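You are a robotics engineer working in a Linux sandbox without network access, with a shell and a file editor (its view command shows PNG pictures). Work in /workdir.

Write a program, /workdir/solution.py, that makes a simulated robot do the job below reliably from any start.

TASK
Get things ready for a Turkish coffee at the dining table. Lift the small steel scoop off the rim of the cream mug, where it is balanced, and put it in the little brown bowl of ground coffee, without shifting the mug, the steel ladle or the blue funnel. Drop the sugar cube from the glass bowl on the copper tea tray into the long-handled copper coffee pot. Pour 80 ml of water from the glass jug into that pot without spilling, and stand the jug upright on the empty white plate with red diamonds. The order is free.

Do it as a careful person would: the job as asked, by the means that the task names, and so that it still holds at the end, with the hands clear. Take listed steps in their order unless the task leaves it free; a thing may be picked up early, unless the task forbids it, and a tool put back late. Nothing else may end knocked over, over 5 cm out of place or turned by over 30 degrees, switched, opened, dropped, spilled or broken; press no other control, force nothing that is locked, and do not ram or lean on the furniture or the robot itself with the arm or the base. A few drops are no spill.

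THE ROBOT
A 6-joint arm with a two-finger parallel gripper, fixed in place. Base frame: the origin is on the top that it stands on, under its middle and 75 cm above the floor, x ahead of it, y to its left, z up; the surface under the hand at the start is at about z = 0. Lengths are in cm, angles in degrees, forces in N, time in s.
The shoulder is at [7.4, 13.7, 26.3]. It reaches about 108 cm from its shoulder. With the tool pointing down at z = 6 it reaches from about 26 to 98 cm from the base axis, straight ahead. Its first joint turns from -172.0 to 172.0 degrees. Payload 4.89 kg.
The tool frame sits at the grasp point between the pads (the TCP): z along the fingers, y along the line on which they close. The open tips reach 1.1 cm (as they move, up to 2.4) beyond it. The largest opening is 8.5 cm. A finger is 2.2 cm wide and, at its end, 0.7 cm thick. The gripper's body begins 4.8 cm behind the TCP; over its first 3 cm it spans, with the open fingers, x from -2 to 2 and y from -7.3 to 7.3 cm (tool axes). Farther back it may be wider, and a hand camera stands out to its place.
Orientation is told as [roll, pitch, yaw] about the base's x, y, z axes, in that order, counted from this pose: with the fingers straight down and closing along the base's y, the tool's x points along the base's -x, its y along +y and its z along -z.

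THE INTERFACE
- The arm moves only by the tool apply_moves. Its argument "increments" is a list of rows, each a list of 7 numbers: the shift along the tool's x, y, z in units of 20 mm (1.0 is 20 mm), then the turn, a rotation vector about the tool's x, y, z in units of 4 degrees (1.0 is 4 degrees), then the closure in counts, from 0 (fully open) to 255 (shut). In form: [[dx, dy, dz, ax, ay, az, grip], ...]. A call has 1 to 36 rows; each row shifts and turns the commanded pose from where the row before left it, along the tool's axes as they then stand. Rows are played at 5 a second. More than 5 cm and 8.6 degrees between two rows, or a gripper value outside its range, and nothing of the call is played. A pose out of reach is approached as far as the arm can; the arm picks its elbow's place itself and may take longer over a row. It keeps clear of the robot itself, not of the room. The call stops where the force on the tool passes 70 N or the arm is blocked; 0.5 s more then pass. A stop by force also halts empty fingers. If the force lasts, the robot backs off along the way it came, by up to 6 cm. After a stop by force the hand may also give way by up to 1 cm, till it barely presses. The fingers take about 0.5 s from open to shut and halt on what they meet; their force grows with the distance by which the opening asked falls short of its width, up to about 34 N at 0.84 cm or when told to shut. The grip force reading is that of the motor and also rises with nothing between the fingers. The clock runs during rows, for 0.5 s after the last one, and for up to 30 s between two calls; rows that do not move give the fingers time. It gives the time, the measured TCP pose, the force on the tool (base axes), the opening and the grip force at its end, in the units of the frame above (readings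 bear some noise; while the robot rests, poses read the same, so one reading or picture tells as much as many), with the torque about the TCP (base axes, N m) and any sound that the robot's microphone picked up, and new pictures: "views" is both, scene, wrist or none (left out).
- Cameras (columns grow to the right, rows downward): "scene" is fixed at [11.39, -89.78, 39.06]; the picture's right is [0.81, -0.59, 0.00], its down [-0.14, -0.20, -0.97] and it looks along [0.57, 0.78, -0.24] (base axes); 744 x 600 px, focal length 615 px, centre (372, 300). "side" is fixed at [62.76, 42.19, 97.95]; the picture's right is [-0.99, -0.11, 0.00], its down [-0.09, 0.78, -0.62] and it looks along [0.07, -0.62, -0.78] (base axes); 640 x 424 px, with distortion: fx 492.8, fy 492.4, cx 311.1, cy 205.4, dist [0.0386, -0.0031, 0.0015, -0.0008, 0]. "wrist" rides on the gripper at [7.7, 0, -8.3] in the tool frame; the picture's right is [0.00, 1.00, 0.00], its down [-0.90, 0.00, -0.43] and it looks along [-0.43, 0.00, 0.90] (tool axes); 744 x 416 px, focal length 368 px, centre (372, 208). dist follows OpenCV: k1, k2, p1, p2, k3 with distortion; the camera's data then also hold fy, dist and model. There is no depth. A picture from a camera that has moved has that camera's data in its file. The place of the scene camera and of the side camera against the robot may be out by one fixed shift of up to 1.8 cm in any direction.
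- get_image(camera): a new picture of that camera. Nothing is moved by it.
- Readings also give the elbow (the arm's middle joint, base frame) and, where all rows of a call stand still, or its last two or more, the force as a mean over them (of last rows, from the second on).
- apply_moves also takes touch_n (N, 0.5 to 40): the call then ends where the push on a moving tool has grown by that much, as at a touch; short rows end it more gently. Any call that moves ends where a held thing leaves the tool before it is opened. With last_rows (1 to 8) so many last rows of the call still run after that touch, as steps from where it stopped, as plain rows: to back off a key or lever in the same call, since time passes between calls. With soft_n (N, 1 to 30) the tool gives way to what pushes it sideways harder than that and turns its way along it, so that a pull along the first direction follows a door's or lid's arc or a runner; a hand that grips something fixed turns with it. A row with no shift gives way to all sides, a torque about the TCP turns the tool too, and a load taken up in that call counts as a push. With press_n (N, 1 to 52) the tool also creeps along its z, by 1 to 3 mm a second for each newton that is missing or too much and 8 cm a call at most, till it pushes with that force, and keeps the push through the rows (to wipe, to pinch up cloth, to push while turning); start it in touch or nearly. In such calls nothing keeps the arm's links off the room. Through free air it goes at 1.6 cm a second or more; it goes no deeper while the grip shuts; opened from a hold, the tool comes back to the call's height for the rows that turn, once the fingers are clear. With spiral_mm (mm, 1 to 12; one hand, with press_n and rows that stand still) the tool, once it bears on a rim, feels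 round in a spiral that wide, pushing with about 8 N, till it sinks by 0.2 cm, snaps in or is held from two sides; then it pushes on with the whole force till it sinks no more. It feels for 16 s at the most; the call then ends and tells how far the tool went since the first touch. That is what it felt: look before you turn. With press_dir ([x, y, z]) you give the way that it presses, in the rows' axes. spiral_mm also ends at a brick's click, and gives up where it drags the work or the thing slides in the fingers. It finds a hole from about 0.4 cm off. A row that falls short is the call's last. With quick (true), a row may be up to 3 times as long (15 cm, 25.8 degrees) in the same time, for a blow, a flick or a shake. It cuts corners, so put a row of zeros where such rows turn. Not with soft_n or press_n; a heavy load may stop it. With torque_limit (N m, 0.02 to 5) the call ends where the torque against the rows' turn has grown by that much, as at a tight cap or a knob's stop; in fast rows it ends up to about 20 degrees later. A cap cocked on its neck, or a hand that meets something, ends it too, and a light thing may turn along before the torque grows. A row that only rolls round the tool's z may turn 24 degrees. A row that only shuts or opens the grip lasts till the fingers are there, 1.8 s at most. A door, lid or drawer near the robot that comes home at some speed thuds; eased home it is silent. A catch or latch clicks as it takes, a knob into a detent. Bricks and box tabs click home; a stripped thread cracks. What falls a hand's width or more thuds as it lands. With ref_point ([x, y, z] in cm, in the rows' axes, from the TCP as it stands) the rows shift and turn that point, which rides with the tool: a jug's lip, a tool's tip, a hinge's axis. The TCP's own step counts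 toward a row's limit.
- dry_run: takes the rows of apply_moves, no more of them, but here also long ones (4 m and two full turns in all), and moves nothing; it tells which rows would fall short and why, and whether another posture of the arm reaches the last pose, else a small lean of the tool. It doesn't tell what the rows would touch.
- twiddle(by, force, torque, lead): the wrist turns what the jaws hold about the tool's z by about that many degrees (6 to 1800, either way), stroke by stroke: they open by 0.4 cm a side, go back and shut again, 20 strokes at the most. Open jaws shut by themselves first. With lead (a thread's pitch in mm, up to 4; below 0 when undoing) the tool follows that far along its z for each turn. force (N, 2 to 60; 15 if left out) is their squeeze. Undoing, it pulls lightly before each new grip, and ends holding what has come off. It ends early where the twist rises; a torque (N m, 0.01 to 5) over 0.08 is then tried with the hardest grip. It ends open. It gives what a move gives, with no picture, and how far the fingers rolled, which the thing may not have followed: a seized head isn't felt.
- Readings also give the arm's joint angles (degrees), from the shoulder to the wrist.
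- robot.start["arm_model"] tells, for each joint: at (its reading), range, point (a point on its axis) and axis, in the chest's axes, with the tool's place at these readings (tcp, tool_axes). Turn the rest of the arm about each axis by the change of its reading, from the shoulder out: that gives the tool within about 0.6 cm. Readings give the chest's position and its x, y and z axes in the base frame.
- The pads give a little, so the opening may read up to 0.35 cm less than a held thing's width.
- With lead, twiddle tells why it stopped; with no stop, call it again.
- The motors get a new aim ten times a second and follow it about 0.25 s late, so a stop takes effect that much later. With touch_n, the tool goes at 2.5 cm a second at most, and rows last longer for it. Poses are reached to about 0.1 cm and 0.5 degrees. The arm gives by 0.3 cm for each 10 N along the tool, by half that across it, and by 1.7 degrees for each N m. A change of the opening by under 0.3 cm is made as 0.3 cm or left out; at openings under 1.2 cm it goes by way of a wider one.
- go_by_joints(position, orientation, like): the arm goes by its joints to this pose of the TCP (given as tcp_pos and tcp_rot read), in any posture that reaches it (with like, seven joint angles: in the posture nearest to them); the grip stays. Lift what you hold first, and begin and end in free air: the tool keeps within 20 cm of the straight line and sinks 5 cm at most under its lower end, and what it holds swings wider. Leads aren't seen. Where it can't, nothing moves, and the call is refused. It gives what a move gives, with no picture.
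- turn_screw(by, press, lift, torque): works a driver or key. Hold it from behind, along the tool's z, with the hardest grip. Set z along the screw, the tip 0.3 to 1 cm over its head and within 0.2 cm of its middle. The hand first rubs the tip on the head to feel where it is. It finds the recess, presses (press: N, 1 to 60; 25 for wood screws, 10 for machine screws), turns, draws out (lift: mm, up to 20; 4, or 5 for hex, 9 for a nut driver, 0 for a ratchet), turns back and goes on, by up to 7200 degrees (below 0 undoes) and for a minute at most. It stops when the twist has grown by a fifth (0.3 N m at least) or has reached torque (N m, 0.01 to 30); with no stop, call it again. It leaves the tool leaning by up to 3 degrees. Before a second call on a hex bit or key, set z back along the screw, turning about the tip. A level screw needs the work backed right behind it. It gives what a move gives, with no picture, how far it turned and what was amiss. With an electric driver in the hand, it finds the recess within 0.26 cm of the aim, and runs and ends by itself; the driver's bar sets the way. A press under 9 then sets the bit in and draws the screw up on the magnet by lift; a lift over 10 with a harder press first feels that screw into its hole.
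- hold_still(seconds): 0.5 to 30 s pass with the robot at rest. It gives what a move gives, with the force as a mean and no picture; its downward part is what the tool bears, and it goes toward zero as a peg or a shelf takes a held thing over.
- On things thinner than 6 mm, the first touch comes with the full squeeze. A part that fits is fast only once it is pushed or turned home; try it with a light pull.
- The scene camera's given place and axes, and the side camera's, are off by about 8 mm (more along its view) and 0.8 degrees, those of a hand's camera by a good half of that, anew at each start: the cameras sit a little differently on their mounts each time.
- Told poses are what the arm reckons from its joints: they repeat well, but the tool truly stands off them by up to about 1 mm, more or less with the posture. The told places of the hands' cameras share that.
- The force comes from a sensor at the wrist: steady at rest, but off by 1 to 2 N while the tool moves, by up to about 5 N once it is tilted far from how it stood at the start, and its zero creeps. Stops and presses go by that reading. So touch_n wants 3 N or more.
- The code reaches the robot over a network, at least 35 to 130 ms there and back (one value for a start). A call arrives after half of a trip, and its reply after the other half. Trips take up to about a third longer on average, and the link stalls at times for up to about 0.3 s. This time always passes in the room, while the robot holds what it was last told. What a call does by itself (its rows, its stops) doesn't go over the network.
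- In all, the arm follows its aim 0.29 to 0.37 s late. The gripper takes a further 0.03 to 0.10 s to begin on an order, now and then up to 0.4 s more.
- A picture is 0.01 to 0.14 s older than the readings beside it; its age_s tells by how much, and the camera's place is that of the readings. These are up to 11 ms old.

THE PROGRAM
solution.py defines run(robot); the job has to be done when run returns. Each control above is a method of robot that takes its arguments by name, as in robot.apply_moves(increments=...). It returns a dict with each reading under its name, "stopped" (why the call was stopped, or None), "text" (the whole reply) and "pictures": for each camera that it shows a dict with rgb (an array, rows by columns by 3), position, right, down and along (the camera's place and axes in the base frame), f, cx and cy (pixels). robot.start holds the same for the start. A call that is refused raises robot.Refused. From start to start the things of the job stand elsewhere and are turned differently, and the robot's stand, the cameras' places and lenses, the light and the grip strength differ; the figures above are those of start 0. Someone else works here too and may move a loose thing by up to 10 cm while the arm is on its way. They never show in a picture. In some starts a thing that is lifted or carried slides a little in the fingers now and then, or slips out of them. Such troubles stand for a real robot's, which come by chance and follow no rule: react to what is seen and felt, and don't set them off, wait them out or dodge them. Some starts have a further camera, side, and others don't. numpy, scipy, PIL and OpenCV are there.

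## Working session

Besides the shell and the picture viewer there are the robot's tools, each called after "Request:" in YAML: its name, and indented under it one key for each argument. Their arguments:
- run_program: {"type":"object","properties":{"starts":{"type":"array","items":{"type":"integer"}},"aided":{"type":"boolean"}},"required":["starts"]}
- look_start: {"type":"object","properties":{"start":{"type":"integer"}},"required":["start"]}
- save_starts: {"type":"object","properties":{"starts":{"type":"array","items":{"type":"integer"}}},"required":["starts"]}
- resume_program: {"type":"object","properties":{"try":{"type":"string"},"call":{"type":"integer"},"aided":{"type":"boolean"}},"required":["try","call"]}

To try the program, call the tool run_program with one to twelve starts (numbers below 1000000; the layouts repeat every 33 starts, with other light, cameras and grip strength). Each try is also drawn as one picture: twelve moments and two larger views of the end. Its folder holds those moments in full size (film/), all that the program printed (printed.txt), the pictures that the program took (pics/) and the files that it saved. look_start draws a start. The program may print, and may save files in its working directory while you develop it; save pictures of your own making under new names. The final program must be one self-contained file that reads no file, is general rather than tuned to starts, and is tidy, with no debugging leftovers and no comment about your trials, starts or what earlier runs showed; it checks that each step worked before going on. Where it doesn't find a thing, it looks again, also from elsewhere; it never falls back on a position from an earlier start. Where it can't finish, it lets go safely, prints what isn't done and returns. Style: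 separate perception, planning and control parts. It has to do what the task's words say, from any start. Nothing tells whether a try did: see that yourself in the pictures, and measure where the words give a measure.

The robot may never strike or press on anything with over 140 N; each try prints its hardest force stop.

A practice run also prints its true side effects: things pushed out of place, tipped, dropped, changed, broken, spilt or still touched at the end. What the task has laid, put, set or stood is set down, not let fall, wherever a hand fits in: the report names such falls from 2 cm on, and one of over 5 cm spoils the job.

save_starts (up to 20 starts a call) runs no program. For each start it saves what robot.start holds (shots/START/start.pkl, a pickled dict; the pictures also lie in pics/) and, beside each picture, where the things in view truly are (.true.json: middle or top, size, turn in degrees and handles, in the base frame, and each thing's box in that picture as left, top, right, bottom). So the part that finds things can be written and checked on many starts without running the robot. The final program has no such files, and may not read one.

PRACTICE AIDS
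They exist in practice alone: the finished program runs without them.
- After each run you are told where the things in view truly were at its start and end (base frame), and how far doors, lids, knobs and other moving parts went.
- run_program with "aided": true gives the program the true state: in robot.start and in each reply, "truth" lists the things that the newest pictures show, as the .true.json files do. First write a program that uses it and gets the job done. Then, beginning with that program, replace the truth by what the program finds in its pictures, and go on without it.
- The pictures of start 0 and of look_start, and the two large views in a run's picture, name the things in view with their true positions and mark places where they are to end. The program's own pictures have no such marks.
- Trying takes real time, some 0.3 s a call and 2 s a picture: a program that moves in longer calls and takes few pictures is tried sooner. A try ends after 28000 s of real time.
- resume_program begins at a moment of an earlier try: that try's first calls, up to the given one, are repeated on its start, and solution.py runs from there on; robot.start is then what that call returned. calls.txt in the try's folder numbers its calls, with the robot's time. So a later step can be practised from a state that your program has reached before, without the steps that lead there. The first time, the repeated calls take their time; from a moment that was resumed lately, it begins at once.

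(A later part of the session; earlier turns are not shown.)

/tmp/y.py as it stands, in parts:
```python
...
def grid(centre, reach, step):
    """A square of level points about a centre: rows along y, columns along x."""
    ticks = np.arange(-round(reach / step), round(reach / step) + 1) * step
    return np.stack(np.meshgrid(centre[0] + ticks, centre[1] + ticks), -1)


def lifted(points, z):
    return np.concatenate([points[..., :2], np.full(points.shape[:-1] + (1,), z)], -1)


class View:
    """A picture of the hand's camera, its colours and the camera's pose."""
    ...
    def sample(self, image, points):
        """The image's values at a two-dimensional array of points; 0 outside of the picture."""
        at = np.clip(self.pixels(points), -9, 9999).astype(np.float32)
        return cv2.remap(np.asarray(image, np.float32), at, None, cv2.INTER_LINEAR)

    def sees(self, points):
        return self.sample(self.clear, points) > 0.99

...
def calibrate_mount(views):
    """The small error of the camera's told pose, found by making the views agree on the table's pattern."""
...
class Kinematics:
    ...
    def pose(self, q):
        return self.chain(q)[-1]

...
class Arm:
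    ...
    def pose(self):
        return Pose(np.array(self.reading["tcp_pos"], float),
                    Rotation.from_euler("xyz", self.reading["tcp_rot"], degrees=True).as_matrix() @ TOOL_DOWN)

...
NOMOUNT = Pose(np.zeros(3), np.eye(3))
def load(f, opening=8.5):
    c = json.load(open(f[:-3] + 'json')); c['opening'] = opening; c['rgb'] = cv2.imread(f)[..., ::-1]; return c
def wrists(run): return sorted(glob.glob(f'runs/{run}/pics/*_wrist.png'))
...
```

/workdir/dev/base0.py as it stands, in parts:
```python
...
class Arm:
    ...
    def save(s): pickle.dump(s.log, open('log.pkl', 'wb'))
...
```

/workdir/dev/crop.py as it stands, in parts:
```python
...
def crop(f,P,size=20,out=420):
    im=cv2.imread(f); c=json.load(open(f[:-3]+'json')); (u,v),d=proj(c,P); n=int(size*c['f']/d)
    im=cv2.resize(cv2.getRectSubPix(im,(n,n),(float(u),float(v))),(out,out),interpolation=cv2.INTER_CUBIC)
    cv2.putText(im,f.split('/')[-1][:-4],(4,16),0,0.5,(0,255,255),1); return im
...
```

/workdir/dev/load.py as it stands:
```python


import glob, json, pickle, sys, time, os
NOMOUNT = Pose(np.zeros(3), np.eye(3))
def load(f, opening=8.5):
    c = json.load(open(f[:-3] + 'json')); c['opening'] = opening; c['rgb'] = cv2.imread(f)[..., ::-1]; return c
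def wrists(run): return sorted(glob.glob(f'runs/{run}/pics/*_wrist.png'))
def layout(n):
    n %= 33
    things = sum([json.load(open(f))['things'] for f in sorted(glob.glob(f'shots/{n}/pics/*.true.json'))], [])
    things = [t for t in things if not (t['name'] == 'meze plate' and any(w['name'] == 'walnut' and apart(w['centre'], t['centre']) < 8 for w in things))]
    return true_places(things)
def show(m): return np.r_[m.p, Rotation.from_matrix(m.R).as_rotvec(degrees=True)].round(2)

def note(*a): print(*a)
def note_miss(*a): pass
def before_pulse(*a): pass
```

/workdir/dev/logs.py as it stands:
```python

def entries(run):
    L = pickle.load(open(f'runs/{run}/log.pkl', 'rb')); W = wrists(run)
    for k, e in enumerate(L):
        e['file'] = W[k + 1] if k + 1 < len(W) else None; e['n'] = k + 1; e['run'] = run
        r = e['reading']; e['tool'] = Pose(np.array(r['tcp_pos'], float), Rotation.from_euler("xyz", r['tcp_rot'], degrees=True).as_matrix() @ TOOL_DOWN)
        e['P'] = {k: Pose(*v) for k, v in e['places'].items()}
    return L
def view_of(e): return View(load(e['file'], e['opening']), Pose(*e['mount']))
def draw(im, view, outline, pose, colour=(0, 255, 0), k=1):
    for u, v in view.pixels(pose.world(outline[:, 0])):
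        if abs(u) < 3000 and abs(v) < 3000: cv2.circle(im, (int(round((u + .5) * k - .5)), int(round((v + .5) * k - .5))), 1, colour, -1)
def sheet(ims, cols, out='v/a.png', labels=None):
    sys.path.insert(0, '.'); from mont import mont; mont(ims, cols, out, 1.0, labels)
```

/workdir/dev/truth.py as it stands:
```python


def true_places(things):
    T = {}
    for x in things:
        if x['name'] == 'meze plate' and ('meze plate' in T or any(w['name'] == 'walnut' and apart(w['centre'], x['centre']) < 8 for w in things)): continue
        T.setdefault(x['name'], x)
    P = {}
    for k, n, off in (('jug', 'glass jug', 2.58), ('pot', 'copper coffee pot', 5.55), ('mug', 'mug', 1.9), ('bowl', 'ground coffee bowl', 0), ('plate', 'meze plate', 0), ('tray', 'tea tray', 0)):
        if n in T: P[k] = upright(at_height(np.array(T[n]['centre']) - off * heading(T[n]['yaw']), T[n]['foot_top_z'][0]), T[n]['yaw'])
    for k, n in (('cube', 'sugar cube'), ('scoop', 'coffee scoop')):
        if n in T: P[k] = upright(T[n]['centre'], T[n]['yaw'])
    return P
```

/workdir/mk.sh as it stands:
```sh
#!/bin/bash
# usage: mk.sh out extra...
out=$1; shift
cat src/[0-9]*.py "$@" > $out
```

Request:
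run_program:
  starts: [429,430,452,453,454,455,456,457,458,459,460,461]

```text
start 429: the program ran to its end; ended at 305 s after 133 calls; force stops 0; side effects: none; picture: runs/030_start429/film.png
truly, at the start (base frame, cm): ladle middle [111.0, -27.0, 4.8], turned 90.0 degrees; funnel middle [122.0, -26.0, 6.7], turned 90.0 degrees; mug middle [101.0, -27.8, 5.2], turned -90.0 degrees; coffee scoop middle [101.0, -24.3, 9.9], turned 90.0 degrees; ground coffee bowl middle [81.3, -27.4, 1.5], turned 71.0 degrees; sugar cube middle [46.1, -39.4, 1.5], turned 4.0 degrees; copper coffee pot middle [71.5, -43.0, 5.3], turned 180.0 degrees; glass jug middle [81.9, -1.9, 8.5], turned 66.0 degrees; meze plate middle [51.9, -2.2, 1.3], turned -111.0 degrees; nutcracker lever middle [20.1, -65.0, 16.9], turned to -0.0 degrees (shut 0.0, open 60.0); coffee mill crank middle [23.5, -31.0, 19.3], turned to -0.0 degrees (shut 0.0, open 360.0); lever nutcracker middle [25.7, -65.0, 3.6], turned 0.0 degrees; hand coffee mill middle [23.5, -25.0, 8.5], turned 180.0 degrees; walnut middle [47.2, -63.0, 2.6], turned -90.0 degrees; tea spoon middle [38.5, -36.1, 0.6], turned 90.0 degrees; walnut middle [50.0, -60.2, 2.6], turned -180.0 degrees
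truly, at the end (base frame, cm): ladle middle [111.0, -27.0, 4.8], turned 90.0 degrees; funnel middle [122.0, -26.0, 6.7], turned 90.0 degrees; mug middle [101.0, -27.8, 5.2], turned -90.0 degrees; coffee scoop middle [79.3, -24.5, 2.5], turned 116.0 degrees; ground coffee bowl middle [81.3, -27.4, 1.5], turned 71.0 degrees; sugar cube middle [76.5, -43.4, 1.0], turned -6.0 degrees; copper coffee pot middle [71.5, -43.0, 5.3], turned 180.0 degrees; glass jug middle [53.3, -4.5, 9.5], turned -54.0 degrees; meze plate middle [51.9, -2.2, 1.3], turned -111.0 degrees; tea glass middle [53.0, -26.0, 5.6], turned 0.0 degrees; tea saucer middle [53.0, -26.0, 1.5], turned 0.0 degrees; tea spoon middle [55.5, -36.1, 0.6], turned 90.0 degrees; round baking tray middle [112.0, -27.0, 1.8], turned 0.0 degrees; tea tray middle [47.0, -32.0, 1.0], turned 0.0 degrees; sugar bowl middle [46.9, -38.7, 2.0], turned 0.0 degrees; tea glass middle [41.0, -26.0, 5.6], turned 0.0 degrees
truly, parts that move: nutcracker lever turns from 0 (shut) to 60 (open) degrees: -0 at the start, -0 to -0 on the way, -0 at the end; coffee mill crank turns from 0 (shut) to 360 (open) degrees: -0 at the start, -0 to -0 on the way, -0 at the end
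All done, with 85 ml in the pot.

start 430: the program ran to its end; ended at 397 s after 174 calls; force stops 0; side effects: none; picture: runs/030_start430/film.png
truly, at the start (base frame, cm): ladle middle [111.0, -27.0, 4.8], turned 90.0 degrees; funnel middle [122.0, -26.0, 6.7], turned 90.0 degrees; mug middle [101.0, -27.8, 5.2], turned -90.0 degrees; coffee scoop middle [101.0, -24.3, 9.9], turned 90.0 degrees; ground coffee bowl middle [77.5, -26.6, 1.5], turned -158.0 degrees; sugar cube middle [46.1, -39.4, 1.5], turned 4.0 degrees; copper coffee pot middle [71.5, -43.0, 5.3], turned 180.0 degrees; glass jug middle [78.8, -10.0, 8.5], turned 17.0 degrees; meze plate middle [39.9, 2.8, 1.3], turned -110.0 degrees; tea glass middle [53.0, -26.0, 5.6], turned 0.0 degrees; tea glass middle [41.0, -26.0, 5.6], turned 0.0 degrees; coffee mill crank middle [23.5, -31.0, 19.3], turned to -0.0 degrees (shut 0.0, open 360.0); tea saucer middle [53.0, -26.0, 1.5], turned 0.0 degrees; tea saucer middle [41.0, -26.0, 1.5], turned 0.0 degrees; tea tray middle [47.0, -32.0, 1.0], turned 0.0 degrees; hand coffee mill middle [23.5, -25.0, 8.5], turned 180.0 degrees
truly, at the end (base frame, cm): ladle middle [111.0, -27.0, 4.8], turned 90.0 degrees; funnel middle [122.0, -26.0, 6.7], turned 90.0 degrees; mug middle [101.0, -27.8, 5.2], turned -90.0 degrees; coffee scoop middle [75.6, -23.8, 2.5], turned 116.0 degrees; ground coffee bowl middle [77.5, -26.6, 1.5], turned -158.0 degrees; sugar cube middle [76.5, -43.2, 1.0], turned -1.0 degrees; copper coffee pot middle [71.5, -43.0, 5.3], turned 180.0 degrees; glass jug middle [41.3, 0.8, 9.5], turned -54.0 degrees; meze plate middle [39.9, 2.8, 1.3], turned -110.0 degrees; tea glass middle [53.0, -26.0,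 5.6], turned 0.0 degrees; tea saucer middle [53.0, -26.0, 1.5], turned 0.0 degrees; tea spoon middle [55.5, -36.1, 0.6], turned 90.0 degrees; tea tray middle [47.0, -32.0, 1.0], turned 0.0 degrees; sugar bowl middle [47.0, -38.7, 2.0], turned 0.0 degrees; tea glass middle [41.0, -26.0, 5.6], turned 0.0 degrees; tea saucer middle [41.0, -26.0, 1.5], turned 0.0 degrees
truly, parts that move: coffee mill crank turns from 0 (shut) to 360 (open) degrees: -0 at the start, -0 to -0 on the way, -0 at the end
Trouble: the jug has slid too far in the fingers to pour from it
All done, with 87 ml in the pot.

start 452: the program ran to its end; ended at 323 s after 138 calls; force stops 0; side effects: none; picture: runs/030_start452/film.png
truly, at the start (base frame, cm): ladle middle [22.6, -31.1, 4.8], turned -45.0 degrees; funnel middle [15.6, -39.6, 6.7], turned -45.0 degrees; mug middle [33.0, -24.2, 5.2], turned 131.0 degrees; coffee scoop middle [35.3, -26.8, 9.9], turned -50.0 degrees; ground coffee bowl middle [60.0, -32.1, 1.5], turned 69.0 degrees; sugar cube middle [59.7, 23.6, 1.5], turned -131.0 degrees; copper coffee pot middle [39.3, 8.2, 5.3], turned 45.0 degrees; glass jug middle [67.6, -15.0, 8.5], turned 5.0 degrees; meze plate middle [90.5, -2.5, 1.3], turned 97.0 degrees; round baking tray middle [21.9, -31.8, 1.8], turned -135.0 degrees
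truly, at the end (base frame, cm): ladle middle [22.6, -31.1, 4.8], turned -45.0 degrees; funnel middle [15.6, -39.6, 6.7], turned -45.0 degrees; mug middle [33.0, -24.2, 5.2], turned 131.0 degrees; coffee scoop middle [63.2, -32.2, 2.5], turned 0.0 degrees; ground coffee bowl middle [60.0, -32.1, 1.5], turned 69.0 degrees; sugar cube middle [35.2, 4.4, 1.0], turned 160.0 degrees; copper coffee pot middle [39.3, 8.2, 5.3], turned 45.0 degrees; glass jug middle [93.0, -2.8, 9.5], turned -5.0 degrees; meze plate middle [90.5, -2.5, 1.3], turned 97.0 degrees; tea glass middle [64.3, 9.2, 5.6], turned -135.0 degrees; tea saucer middle [64.3, 9.2, 1.5], turned -135.0 degrees; round baking tray middle [21.9, -31.8, 1.8], turned -135.0 degrees
truly, parts that move: coffee mill crank turns from 0 (shut) to 360 (open) degrees: -0 at the start, -0 to -0 on the way, -0 at the end
All done, with 80 ml in the pot.

start 453: the program ran to its end; ended at 309 s after 135 calls; force stops 0; side effects: none; picture: runs/030_start453/film.png
truly, at the start (base frame, cm): ladle middle [111.0, -27.0, 4.8], turned 90.0 degrees; funnel middle [122.0, -26.0, 6.7], turned 90.0 degrees; mug middle [101.0, -27.8, 5.2], turned -90.0 degrees; coffee scoop middle [101.0, -24.3, 9.9], turned 90.0 degrees; ground coffee bowl middle [85.9, -19.5, 1.5], turned -19.0 degrees; sugar cube middle [46.1, -39.4, 1.5], turned 4.0 degrees; copper coffee pot middle [71.5, -43.0, 5.3], turned 180.0 degrees; glass jug middle [75.6, -0.5, 8.5], turned -180.0 degrees; meze plate middle [43.6, 1.8, 1.3], turned 116.0 degrees; coffee mill crank middle [23.5, -31.0, 19.3], turned to -0.0 degrees (shut 0.0, open 360.0); tea glass middle [53.0, -26.0, 5.6], turned 0.0 degrees; tea glass middle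 [41.0, -26.0, 5.6], turned 0.0 degrees; tea saucer middle [53.0, -26.0, 1.5], turned 0.0 degrees; tea saucer middle [41.0, -26.0, 1.5], turned 0.0 degrees; sugar bowl middle [47.0, -38.5, 2.0], turned 0.0 degrees; tea tray middle [47.0, -32.0, 1.0], turned 0.0 degrees
truly, at the end (base frame, cm): ladle middle [111.0, -27.0, 4.8], turned 90.0 degrees; funnel middle [122.0, -26.0, 6.7], turned 90.0 degrees; mug middle [101.0, -27.8, 5.2], turned -90.0 degrees; coffee scoop middle [83.9, -16.8, 2.5], turned 116.0 degrees; ground coffee bowl middle [85.9, -19.5, 1.5], turned -19.0 degrees; sugar cube middle [76.7, -43.0, 1.0], turned -7.0 degrees; copper coffee pot middle [71.5, -43.0, 5.3], turned 180.0 degrees; glass jug middle [45.1, -0.4, 9.5], turned -54.0 degrees; meze plate middle [43.6, 1.8, 1.3], turned 116.0 degrees; tea glass middle [53.0, -26.0, 5.6], turned 0.0 degrees; tea saucer middle [53.0, -26.0, 1.5], turned 0.0 degrees; round baking tray middle [112.0, -27.0, 1.8], turned 0.0 degrees; tea spoon middle [55.5, -36.1, 0.6], turned 90.0 degrees; tea tray middle [47.0, -32.0, 1.0], turned 0.0 degrees; tea glass middle [41.0, -26.0, 5.6], turned 0.0 degrees
truly, parts that move: coffee mill crank turns from 0 (shut) to 360 (open) degrees: -0 at the start, -0 to -0 on the way, -0 at the end
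All done, with 82 ml in the pot.

start 454: the program ran to its end; ended at 312 s after 132 calls; force stops 0; side effects: none; picture: runs/030_start454/film.png
truly, at the start (base frame, cm): ladle middle [111.0, -27.0, 4.8], turned 90.0 degrees; funnel middle [122.0, -26.0, 6.7], turned 90.0 degrees; mug middle [101.0, -27.8, 5.2], turned -90.0 degrees; coffee scoop middle [101.0, -24.3, 9.9], turned 90.0 degrees; ground coffee bowl middle [73.2, -25.5, 1.5], turned -57.0 degrees; sugar cube middle [46.1, -39.4, 1.5], turned 4.0 degrees; copper coffee pot middle [71.5, -43.0, 5.3], turned 180.0 degrees; glass jug middle [82.2, 4.9, 8.5], turned 98.0 degrees; meze plate middle [58.3, 2.4, 1.3], turned -106.0 degrees; coffee mill crank middle [23.5, -31.0, 19.3], turned to -0.0 degrees (shut 0.0, open 360.0); nutcracker lever middle [20.1, -65.0, 16.9], turned to -0.0 degrees (shut 0.0, open 60.0); hand coffee mill middle [23.5, -25.0, 8.5], turned 180.0 degrees; tea glass middle [41.0, -26.0, 5.6], turned 0.0 degrees; tea spoon middle [38.5, -36.1, 0.6], turned 90.0 degrees; sugar bowl middle [47.0, -38.5, 2.0], turned 0.0 degrees; tea saucer middle [41.0, -26.0, 1.5], turned 0.0 degrees
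truly, at the end (base frame, cm): ladle middle [111.0, -27.0, 4.8], turned 90.0 degrees; funnel middle [122.0, -26.0, 6.7], turned 90.0 degrees; mug middle [101.0, -27.8, 5.2], turned -90.0 degrees; coffee scoop middle [72.0, -22.2, 2.5], turned 102.0 degrees; ground coffee bowl middle [73.2, -25.5, 1.5], turned -57.0 degrees; sugar cube middle [76.7, -43.1, 1.0], turned -3.0 degrees; copper coffee pot middle [71.5, -43.0, 5.3], turned 180.0 degrees; glass jug middle [59.7, 0.2, 9.5], turned -54.0 degrees; meze plate middle [58.3, 2.4, 1.3], turned -107.0 degrees; tea glass middle [53.0, -26.0, 5.6], turned 0.0 degrees; tea saucer middle [53.0, -26.0, 1.5], turned 0.0 degrees; tea spoon middle [55.5, -36.1, 0.6], turned 90.0 degrees; tea tray middle [47.0, -32.0, 1.0], turned 0.0 degrees; tea glass middle [41.0, -26.0, 5.6], turned 0.0 degrees; sugar bowl middle [46.9, -38.6, 2.0], turned 1.0 degrees; tea saucer middle [41.0, -26.0, 1.5], turned 0.0 degrees
truly, parts that move: coffee mill crank turns from 0 (shut) to 360 (open) degrees: -0 at the start, -0 to -0 on the way, -0 at the end; nutcracker lever turns from 0 (shut) to 60 (open) degrees: -0 at the start, -0 to -0 on the way, -0 at the end
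All done, with 84 ml in the pot.

start 455: the program ran to its end; ended at 426 s after 210 calls; force stops 0; side effects: none; picture: runs/030_start455/film.png
truly, at the start (base frame, cm): ladle middle [111.0, -27.0, 4.8], turned 90.0 degrees; funnel middle [122.0, -26.0, 6.7], turned 90.0 degrees; mug middle [101.0, -27.8, 5.2], turned -90.0 degrees; coffee scoop middle [101.0, -24.3, 9.9], turned 90.0 degrees; ground coffee bowl middle [85.8, -24.0, 1.5], turned -111.0 degrees; sugar cube middle [46.1, -39.4, 1.5], turned 4.0 degrees; copper coffee pot middle [71.5, -43.0, 5.3], turned 180.0 degrees; glass jug middle [70.3, -9.9, 8.5], turned 1.0 degrees; meze plate middle [41.0, -4.1, 1.3], turned 97.0 degrees
truly, at the end (base frame, cm): ladle middle [111.0, -27.0, 4.8], turned 90.0 degrees; funnel middle [122.0, -26.0, 6.7], turned 90.0 degrees; mug middle [101.0, -27.8, 5.2], turned -90.0 degrees; coffee scoop middle [83.8, -21.3, 2.5], turned 116.0 degrees; ground coffee bowl middle [85.8, -24.0, 1.5], turned -111.0 degrees; sugar cube middle [76.8, -43.1, 1.0], turned -1.0 degrees; copper coffee pot middle [71.5, -43.0, 5.3], turned -180.0 degrees; glass jug middle [42.4, -6.6, 9.5], turned -53.0 degrees; meze plate middle [41.0, -4.1, 1.3], turned 97.0 degrees; tea glass middle [53.0, -26.0, 5.6], turned 0.0 degrees; round baking tray middle [112.0, -27.0, 1.8], turned 0.0 degrees; tea saucer middle [53.0, -26.0, 1.5], turned 0.0 degrees; tea spoon middle [55.5, -36.1, 0.6], turned 90.0 degrees; tea tray middle [47.0, -32.0, 1.0], turned 0.0 degrees; sugar bowl middle [46.8, -38.7, 2.0], turned 0.0 degrees; tea glass middle [41.0, -26.0, 5.6], turned 0.0 degrees
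truly, parts that move: coffee mill crank turns from 0 (shut) to 360 (open) degrees: -0 at the start, -0 to -0 on the way, -0 at the end
Trouble: the jug has slid too far in the fingers to pour from it
Trouble: the jug has slid too far in the fingers to pour from it
All done, with 81 ml in the pot.

start 456: the program ran to its end; ended at 287 s after 127 calls; force stops 0; side effects: none; picture: runs/030_start456/film.png
truly, at the start (base frame, cm): ladle middle [22.6, -31.1, 4.8], turned -45.0 degrees; funnel middle [15.6, -39.6, 6.7], turned -45.0 degrees; mug middle [29.1, -23.5, 5.2], turned 135.0 degrees; coffee scoop middle [31.6, -25.9, 9.9], turned -45.0 degrees; ground coffee bowl middle [54.4, -18.4, 1.5], turned -69.0 degrees; sugar cube middle [59.8, 23.5, 1.5], turned -131.0 degrees; copper coffee pot middle [39.3, 8.2, 5.3], turned 45.0 degrees; glass jug middle [74.0, -30.0, 8.5], turned -130.0 degrees; meze plate middle [98.2, 0.8, 1.3], turned -10.0 degrees; tea glass middle [64.3, 9.2, 5.6], turned -135.0 degrees; tea spoon middle [55.4, 14.6, 0.6], turned -45.0 degrees; sugar bowl middle [59.8, 22.3, 2.0], turned -135.0 degrees; walnut middle [42.3, 35.5, 2.6], turned 45.0 degrees; walnut middle [38.3, 35.5, 2.6], turned -45.0 degrees; tea saucer middle [64.3, 9.2, 1.5], turned -135.0 degrees; walnut middle [42.3, 39.5, 2.6], turned 135.0 degrees
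truly, at the end (base frame, cm): ladle middle [22.6, -31.1, 4.8], turned -45.0 degrees; funnel middle [15.6, -39.6, 6.7], turned -45.0 degrees; mug middle [29.1, -23.5, 5.2], turned 135.0 degrees; coffee scoop middle [57.8, -17.5, 2.5], turned 16.0 degrees; ground coffee bowl middle [54.4, -18.4, 1.5], turned -69.0 degrees; sugar cube middle [35.9, 4.3, 1.0], turned 167.0 degrees; copper coffee pot middle [39.3, 8.1, 5.3], turned 45.0 degrees; glass jug middle [96.9, -1.1, 9.5], turned -126.0 degrees; meze plate middle [98.2, 0.8, 1.3], turned -10.0 degrees; tea glass middle [64.3, 9.2, 5.6], turned -135.0 degrees; tea saucer middle [64.3, 9.2, 1.5], turned -135.0 degrees; tea spoon middle [55.4, 14.6, 0.6], turned -45.0 degrees; tea tray middle [64.3, 17.7, 1.0], turned -135.0 degrees; tea glass middle [72.8, 17.7, 5.6], turned -135.0 degrees; tea saucer middle [72.8, 17.7, 1.5], turned -135.0 degrees; sugar bowl middle [59.9, 22.6, 2.0], turned -134.0 degrees
truly, parts that move: coffee mill crank turns from 0 (shut) to 360 (open) degrees: -0 at the start, -0 to -0 on the way, -0 at the end
All done, with 83 ml in the pot.

start 457: the program ran to its end; ended at 298 s after 134 calls; force stops 0; side effects: none; picture: runs/030_start457/film.png
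truly, at the start (base frame, cm): ladle middle [111.0, -27.0, 4.8], turned 90.0 degrees; funnel middle [122.0, -26.0, 6.7], turned 90.0 degrees; mug middle [101.0, -27.8, 5.2], turned -90.0 degrees; coffee scoop middle [101.0, -24.3, 9.9], turned 90.0 degrees; ground coffee bowl middle [73.5, -26.0, 1.5], turned -39.0 degrees; sugar cube middle [46.1, -39.4, 1.5], turned 4.0 degrees; copper coffee pot middle [71.5, -43.0, 5.3], turned 180.0 degrees; glass jug middle [75.5, -5.4, 8.5], turned 105.0 degrees; meze plate middle [49.1, -5.1, 1.3], turned -81.0 degrees; coffee mill crank middle [23.5, -31.0, 19.3], turned to -0.0 degrees (shut 0.0, open 360.0); nutcracker lever middle [20.1, -65.0, 16.9], turned to -0.0 degrees (shut 0.0, open 60.0); hand coffee mill middle [23.5, -25.0, 8.5], turned 180.0 degrees; coffee cup middle [23.5, -23.5, 3.8], turned 90.0 degrees; tea glass middle [41.0, -26.0, 5.6], turned 0.0 degrees; tea spoon middle [38.5, -36.1, 0.6], turned 90.0 degrees; folded glasses middle [-3.0, -34.5, 2.1], turned 60.0 degrees
truly, at the end (base frame, cm): ladle middle [111.0, -27.0, 4.8], turned 90.0 degrees; funnel middle [122.0, -26.0, 6.7], turned 90.0 degrees; mug middle [101.0, -27.8, 5.2], turned -90.0 degrees; coffee scoop middle [72.6, -22.7, 2.5], turned 102.0 degrees; ground coffee bowl middle [73.5, -26.0, 1.5], turned -39.0 degrees; sugar cube middle [76.7, -43.2, 1.0], turned -5.0 degrees; copper coffee pot middle [71.5, -43.0, 5.3], turned 180.0 degrees; glass jug middle [50.7, -7.5, 9.5], turned -54.0 degrees; meze plate middle [49.1, -5.1, 1.3], turned -80.0 degrees; tea glass middle [53.0, -26.0, 5.6], turned 0.0 degrees; tea saucer middle [53.0, -26.0, 1.5], turned 0.0 degrees; tea spoon middle [55.5, -36.1, 0.6], turned 90.0 degrees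; tea tray middle [47.0, -32.0, 1.0], turned 0.0 degrees; tea glass middle [41.0, -26.0, 5.6], turned 0.0 degrees; sugar bowl middle [47.0, -38.7, 2.0], turned -2.0 degrees; tea saucer middle [41.0, -26.0, 1.5], turned 0.0 degrees
truly, parts that move: coffee mill crank turns from 0 (shut) to 360 (open) degrees: -0 at the start, -0 to -0 on the way, -0 at the end; nutcracker lever turns from 0 (shut) to 60 (open) degrees: -0 at the start, -0 to -0 on the way, -0 at the end
All done, with 87 ml in the pot.

start 458: the program ran to its end; ended at 355 s after 144 calls; force stops 0; side effects: none; picture: runs/030_start458/film.png
truly, at the start (base frame, cm): ladle middle [29.7, -24.0, 4.8], turned -45.0 degrees; funnel middle [22.6, -32.5, 6.7], turned -45.0 degrees; mug middle [35.2, -15.0, 5.2], turned -48.0 degrees; coffee scoop middle [32.9, -12.4, 9.9], turned 132.0 degrees; ground coffee bowl middle [45.8, -4.0, 1.5], turned 8.0 degrees; sugar cube middle [66.8, 30.6, 1.5], turned -131.0 degrees; copper coffee pot middle [46.3, 15.2, 5.3], turned 45.0 degrees; glass jug middle [63.2, -14.2, 8.5], turned -135.0 degrees; meze plate middle [102.3, 13.5, 1.3], turned 63.0 degrees; round baking tray middle [29.0, -24.7, 1.8], turned -135.0 degrees
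truly, at the end (base frame, cm): ladle middle [29.7, -24.0, 4.8], turned -45.0 degrees; funnel middle [22.6, -32.5, 6.7], turned -45.0 degrees; mug middle [35.2, -15.0, 5.2], turned -48.0 degrees; coffee scoop middle [45.3, -0.7, 2.5], turned 108.0 degrees; ground coffee bowl middle [45.8, -4.0, 1.5], turned 8.0 degrees; sugar cube middle [42.0, 11.0, 1.0], turned 170.0 degrees; copper coffee pot middle [46.3, 15.2, 5.3], turned 45.0 degrees; glass jug middle [99.4, 13.4, 9.5], turned -174.0 degrees; meze plate middle [102.3, 13.5, 1.3], turned 62.0 degrees; tea spoon middle [62.5, 21.7, 0.6], turned -45.0 degrees; tea glass middle [71.4, 16.3, 5.6], turned -135.0 degrees; tea saucer middle [71.4, 16.3, 1.5], turned -135.0 degrees; round baking tray middle [29.0, -24.7, 1.8], turned -135.0 degrees; tea tray middle [71.4, 24.8, 1.0], turned -135.0 degrees; sugar bowl middle [67.1, 29.6, 2.0], turned -132.0 degrees; tea glass middle [79.9, 24.8, 5.6], turned -135.0 degrees
truly, parts that move: coffee mill crank turns from 0 (shut) to 360 (open) degrees: -0 at the start, -0 to -0 on the way, -0 at the end
All done, with 82 ml in the pot.

start 459: the program ran to its end; ended at 310 s after 132 calls; force stops 0; side effects: none; picture: runs/030_start459/film.png
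truly, at the start (base frame, cm): ladle middle [111.0, -27.0, 4.8], turned 90.0 degrees; funnel middle [122.0, -26.0, 6.7], turned 90.0 degrees; mug middle [101.0, -27.8, 5.2], turned -90.0 degrees; coffee scoop middle [101.0, -24.3, 9.9], turned 90.0 degrees; ground coffee bowl middle [78.2, -24.8, 1.5], turned -99.0 degrees; sugar cube middle [46.1, -39.4, 1.5], turned 4.0 degrees; copper coffee pot middle [71.5, -43.0, 5.3], turned 180.0 degrees; glass jug middle [80.9, -2.8, 8.5], turned -51.0 degrees; meze plate middle [50.2, 1.3, 1.3], turned -25.0 degrees; coffee mill crank middle [23.5, -31.0, 19.3], turned to -0.0 degrees (shut 0.0, open 360.0); sugar bowl middle [47.0, -38.5, 2.0], turned 0.0 degrees; tea glass middle [41.0, -26.0, 5.6], turned 0.0 degrees; tea spoon middle [38.5, -36.1, 0.6], turned 90.0 degrees; nutcracker lever middle [20.1, -65.0, 16.9], turned to -0.0 degrees (shut 0.0, open 60.0); tea glass middle [53.0, -26.0, 5.6], turned 0.0 degrees; tea tray middle [47.0, -32.0, 1.0], turned 0.0 degrees
truly, at the end (base frame, cm): ladle middle [111.0, -27.0, 4.8], turned 90.0 degrees; funnel middle [122.0, -26.0, 6.7], turned 90.0 degrees; mug middle [101.0, -27.8, 5.2], turned -90.0 degrees; coffee scoop middle [76.2, -21.8, 2.5], turned 116.0 degrees; ground coffee bowl middle [78.2, -24.8, 1.5], turned -99.0 degrees; sugar cube middle [76.5, -43.2, 1.0], turned -5.0 degrees; copper coffee pot middle [71.5, -43.0, 5.3], turned 180.0 degrees; glass jug middle [51.5, -0.8, 9.5], turned -55.0 degrees; meze plate middle [50.2, 1.3, 1.3], turned -25.0 degrees; tea glass middle [53.0, -26.0, 5.6], turned 0.0 degrees; tea saucer middle [53.0, -26.0, 1.5], turned 0.0 degrees; tea spoon middle [55.5, -36.1, 0.6], turned 90.0 degrees; tea tray middle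 [47.0, -32.0, 1.0], turned 0.0 degrees; tea glass middle [41.0, -26.0, 5.6], turned 0.0 degrees; sugar bowl middle [46.9, -38.6, 2.0], turned 0.0 degrees; tea saucer middle [41.0, -26.0, 1.5], turned 0.0 degrees
truly, parts that move: coffee mill crank turns from 0 (shut) to 360 (open) degrees: -0 at the start, -0 to -0 on the way, -0 at the end; nutcracker lever turns from 0 (shut) to 60 (open) degrees: -0 at the start, -0 to -0 on the way, -0 at the end
All done, with 82 ml in the pot.

start 460: the program ran to its end; ended at 298 s after 134 calls; force stops 0; side effects: none; picture: runs/030_start460/film.png
truly, at the start (base frame, cm): ladle middle [111.0, -27.0, 4.8], turned 90.0 degrees; funnel middle [122.0, -26.0, 6.7], turned 90.0 degrees; mug middle [100.6, -28.0, 5.2], turned 88.0 degrees; coffee scoop middle [100.4, -31.5, 9.9], turned -92.0 degrees; ground coffee bowl middle [82.7, -31.7, 1.5], turned 110.0 degrees; sugar cube middle [46.1, -39.4, 1.5], turned 4.0 degrees; copper coffee pot middle [71.5, -43.0, 5.3], turned 180.0 degrees; glass jug middle [78.1, -2.5, 8.5], turned -42.0 degrees; meze plate middle [42.1, -2.8, 1.3], turned 120.0 degrees; tea glass middle [53.0, -26.0, 5.6], turned 0.0 degrees; tea saucer middle [53.0, -26.0, 1.5], turned 0.0 degrees; tea glass middle [41.0, -26.0, 5.6], turned 0.0 degrees; tea saucer middle [41.0, -26.0, 1.5], turned 0.0 degrees
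truly, at the end (base frame, cm): ladle middle [111.0, -27.0, 4.8], turned 90.0 degrees; funnel middle [122.0, -26.0, 6.7], turned 90.0 degrees; mug middle [100.6, -28.0, 5.2], turned 88.0 degrees; coffee scoop middle [79.3, -33.1, 2.5], turned -146.0 degrees; ground coffee bowl middle [82.7, -31.7, 1.5], turned 110.0 degrees; sugar cube middle [76.8, -43.1, 1.0], turned -2.0 degrees; copper coffee pot middle [71.5, -43.0, 5.3], turned -180.0 degrees; glass jug middle [43.4, -5.1, 9.5], turned -55.0 degrees; meze plate middle [42.1, -2.8, 1.3], turned 120.0 degrees; tea spoon middle [55.5, -36.1, 0.6], turned 90.0 degrees; tea glass middle [53.0, -26.0, 5.6], turned 0.0 degrees; tea saucer middle [53.0, -26.0, 1.5], turned 0.0 degrees; tea tray middle [47.0, -32.0, 1.0], turned 0.0 degrees; sugar bowl middle [46.9, -38.7, 2.0], turned 0.0 degrees; round baking tray middle [112.0, -27.0, 1.8], turned 0.0 degrees; tea glass middle [41.0, -26.0, 5.6], turned 0.0 degrees
truly, parts that move: coffee mill crank turns from 0 (shut) to 360 (open) degrees: -0 at the start, -0 to -0 on the way, -0 at the end
All done, with 77 ml in the pot.

start 461: the program ran to its end; ended at 322 s after 142 calls; force stops 0; side effects: none; picture: runs/030_start461/film.png
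truly, at the start (base frame, cm): ladle middle [111.0, -27.0, 4.8], turned 90.0 degrees; funnel middle [122.0, -26.0, 6.7], turned 90.0 degrees; mug middle [101.0, -27.8, 5.2], turned -90.0 degrees; coffee scoop middle [101.0, -24.3, 9.9], turned 90.0 degrees; ground coffee bowl middle [86.5, -30.4, 1.5], turned -105.0 degrees; sugar cube middle [46.1, -39.4, 1.5], turned 4.0 degrees; copper coffee pot middle [71.5, -43.0, 5.3], turned 180.0 degrees; glass jug middle [69.5, -17.8, 8.5], turned 80.0 degrees; meze plate middle [57.0, 4.6, 1.3], turned -19.0 degrees; tea glass middle [53.0, -26.0, 5.6], turned 0.0 degrees; tea saucer middle [53.0, -26.0, 1.5], turned 0.0 degrees; tea glass middle [41.0, -26.0, 5.6], turned 0.0 degrees; tea spoon middle [55.5, -36.1, 0.6], turned 90.0 degrees; tea tray middle [47.0, -32.0, 1.0], turned 0.0 degrees; tea saucer middle [41.0, -26.0, 1.5], turned 0.0 degrees; sugar bowl middle [47.0, -38.5, 2.0], turned 0.0 degrees
truly, at the end (base frame, cm): ladle middle [111.0, -27.0, 4.8], turned 90.0 degrees; funnel middle [122.0, -26.0, 6.7], turned 90.0 degrees; mug middle [101.0, -27.8, 5.2], turned -90.0 degrees; coffee scoop middle [84.7, -27.7, 2.5], turned 115.0 degrees; ground coffee bowl middle [86.5, -30.4, 1.5], turned -105.0 degrees; sugar cube middle [77.2, -43.0, 1.0], turned -30.0 degrees; copper coffee pot middle [71.5, -43.0, 5.3], turned -180.0 degrees; glass jug middle [58.5, 6.9, 9.5], turned 54.0 degrees; meze plate middle [57.0, 4.6, 1.3], turned -19.0 degrees; round baking tray middle [112.0, -27.0, 1.8], turned 0.0 degrees; tea glass middle [53.0, -26.0, 5.6], turned 0.0 degrees; tea spoon middle [55.5, -36.1, 0.6], turned 90.0 degrees; tea saucer middle [53.0, -26.0, 1.5], turned 0.0 degrees; tea tray middle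 [47.0, -32.0, 1.0], turned 0.0 degrees; sugar bowl middle [46.8, -38.6, 2.0], turned 2.0 degrees
truly, parts that move: coffee mill crank turns from 0 (shut) to 360 (open) degrees: -0 at the start, -0 to -0 on the way, -0 at the end
All done, with 83 ml in the pot.
```

```bash
cd /workdir; python3 - <<'EOF'
import glob
from PIL import Image, ImageDraw
runs=sorted(glob.glob('runs/030_*'))
W=208+208+258
im=Image.new('RGB',(3*W,4*208))
for i,r in enumerate(runs):
    P=sorted(glob.glob(r+'/pics/*_wrist.png')); x,y=i%3*W,i//3*208
    im.paste(Image.open(P[-8]).convert('RGB').crop((272,68,472,268)).resize((208,208)),(x,y))
    im.paste(Image.open(P[-1]).convert('RGB').crop((232,50,512,330)).resize((208,208)),(x+208,y))
    im.paste(Image.open(sorted(glob.glob(r+'/film/*.png'))[-1]).convert('RGB').resize((258,208)),(x+416,y))
    ImageDraw.Draw(im).text((x+3,y+3),r.split('_')[-1],fill=(255,0,0))
im.save('v/a.png')
EOF
for s in 430 457; do tail -1 runs/030_start$s/calls.txt; done
```

```text
174 396.7 s get_image
134 297.6 s get_image
```

View /workdir/v/a.png

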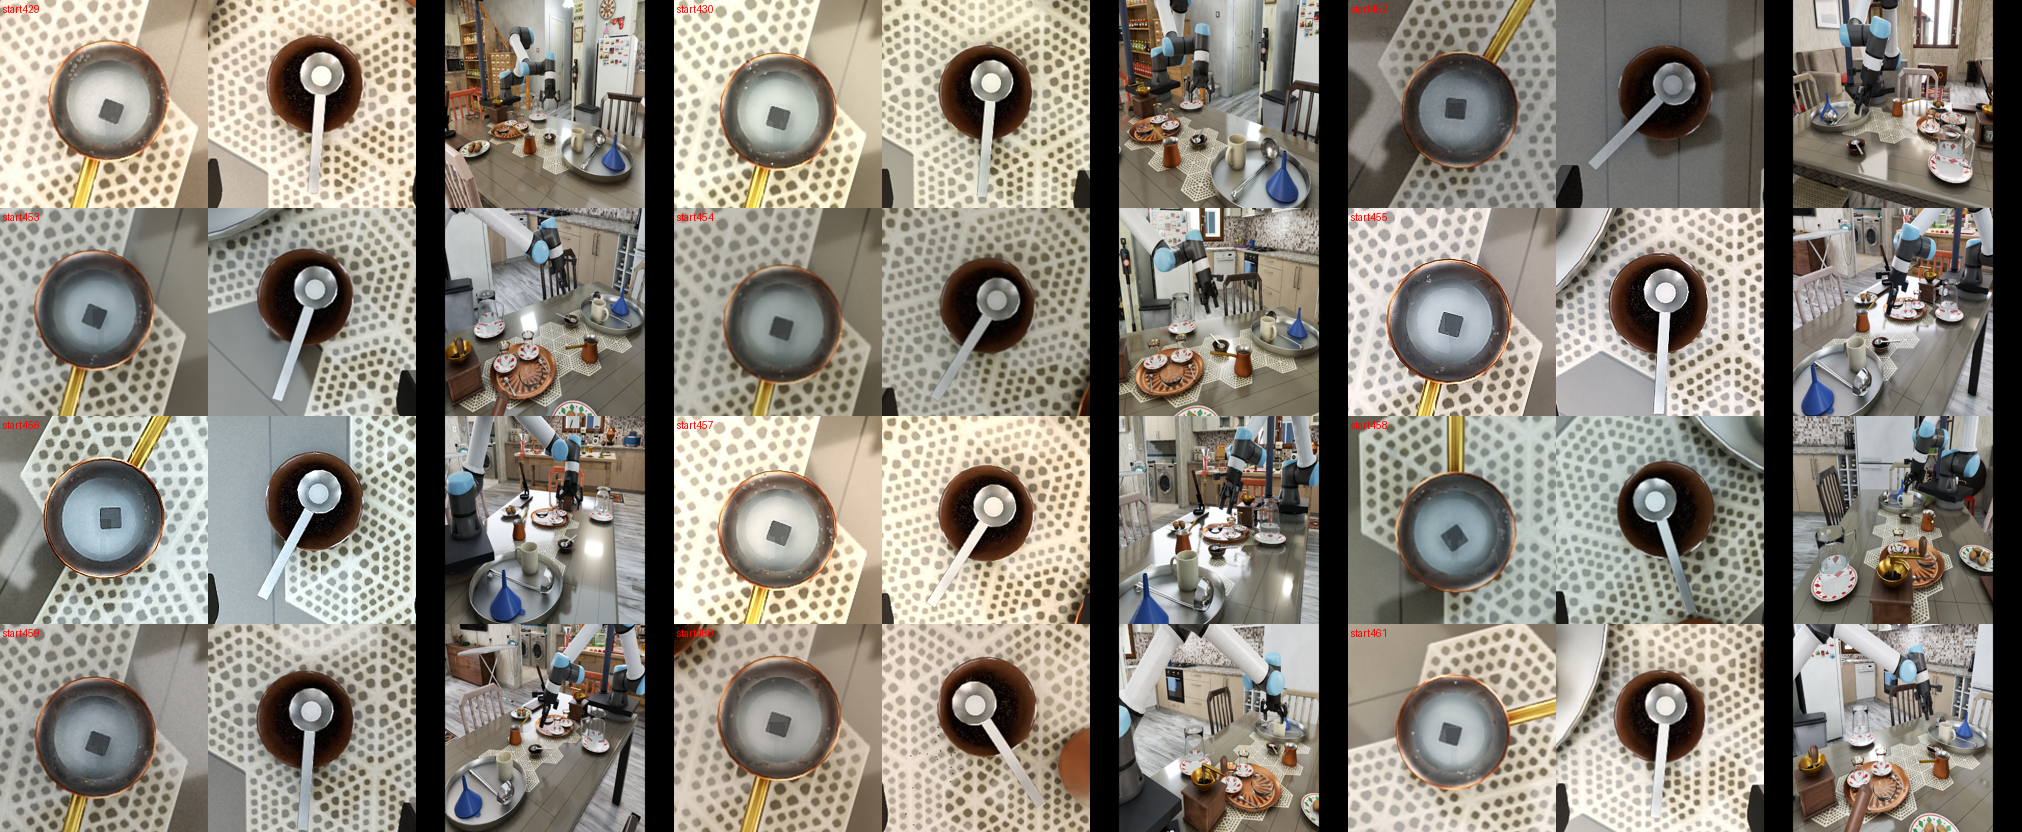

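Request:
save_starts:
  starts: [430,457]

```text
shots/430: start.pkl, pics/000_scene.true.json, pics/000_wrist.true.json, pics/000_side.true.json
shots/457: start.pkl, pics/000_scene.true.json, pics/000_wrist.true.json, pics/000_side.true.json
```

```bash
cd /workdir; cat > /tmp/x.py <<'EOF'
W = wrists('030_start460'); ims=[]; labels=[]
mount = calibrate_mount([View(load(f), NOMOUNT) for f in W[1:9]])
pts = lifted(grid((82.7,-31.7), 14, 0.06), 0.05)
for f in W[1:]:
    c = load(f); v = View(c, mount)
    if v.sees(pts).mean() > 0.6 and v.pose.p[2] < 45:
        ims.append(np.ascontiguousarray(v.sample(c['rgb'], pts).astype(np.uint8))); labels.append(os.path.basename(f))
print(labels)
from PIL import Image, ImageDraw
sel = list(zip(ims, labels)); sel = sel[:2] + sel[-4:]
im = Image.new('RGB', (3*467, 2*467))
for i,(a,l) in enumerate(sel):
    im.paste(Image.fromarray(a), (i%3*467, i//3*467)); ImageDraw.Draw(im).text((i%3*467+3, i//3*467+3), l, fill=(255,0,0))
im.save('v/a.png')
EOF
./mk.sh /tmp/y.py dev/truth.py dev/load.py dev/logs.py /tmp/x.py && python3 /tmp/y.py
```

```text
['016_wrist.png', '018_wrist.png', '022_wrist.png', '027_wrist.png', '030_wrist.png', '040_wrist.png', '054_wrist.png', '072_wrist.png', '092_wrist.png', '127_wrist.png', '131_wrist.png', '136_wrist.png', '161_wrist.png']
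```

View /workdir/v/a.png

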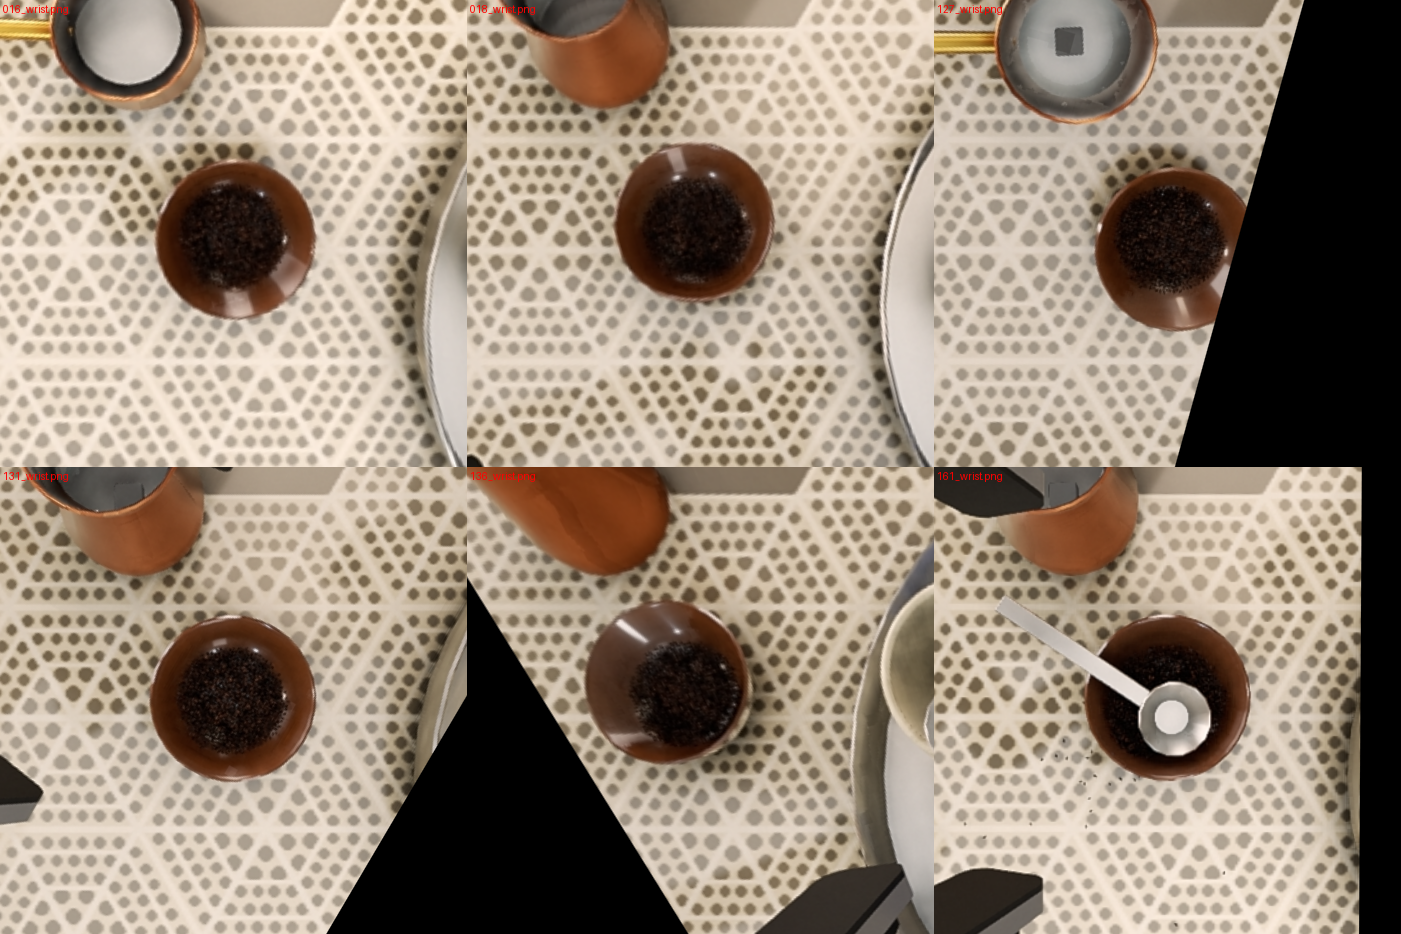

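```bash
cd /workdir; python3 - <<'EOF'
import glob, cv2, numpy as np
from PIL import Image, ImageDraw
runs=sorted(glob.glob('runs/02[4589]_*')+glob.glob('runs/030_*'))
out=[]
for r in runs:
    P=sorted(glob.glob(r+'/pics/*_wrist.png'))
    if not P: continue
    a=cv2.imread(P[-1]); out.append((r,a))
print(len(out))
for part in range(3):
    im=Image.new('RGB',(5*400,4*330))
    for i,(r,a) in enumerate(out[part*20:part*20+20]):
        im.paste(Image.fromarray(a[10:340,172:572,::-1]),(i%5*400,i//5*330)); ImageDraw.Draw(im).text((i%5*400+3,i//5*330+3),r[5:],fill=(255,0,0))
    im.save(f'v/s{part}.png')
EOF
grep -h "apply_moves\|hold_still\|get_image" runs/030_start460/calls.txt | tail -22 | tr '\n' ';'
```

```text
60
113 267.2 s get_image;114 268.8 s apply_moves;115 271.1 s apply_moves;116 272.6 s apply_moves;117 274.1 s apply_moves;118 275.4 s apply_moves;119 279.9 s apply_moves;120 280.0 s get_image;121 281.2 s apply_moves;122 282.3 s hold_still;123 283.2 s apply_moves;124 284.1 s apply_moves;125 285.0 s apply_moves;126 285.9 s apply_moves;127 286.8 s apply_moves;128 287.7 s apply_moves;129 288.6 s apply_moves;130 290.1 s apply_moves;131 292.9 s apply_moves;132 294.9 s apply_moves;133 298.1 s apply_moves;134 298.2 s get_image;
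```

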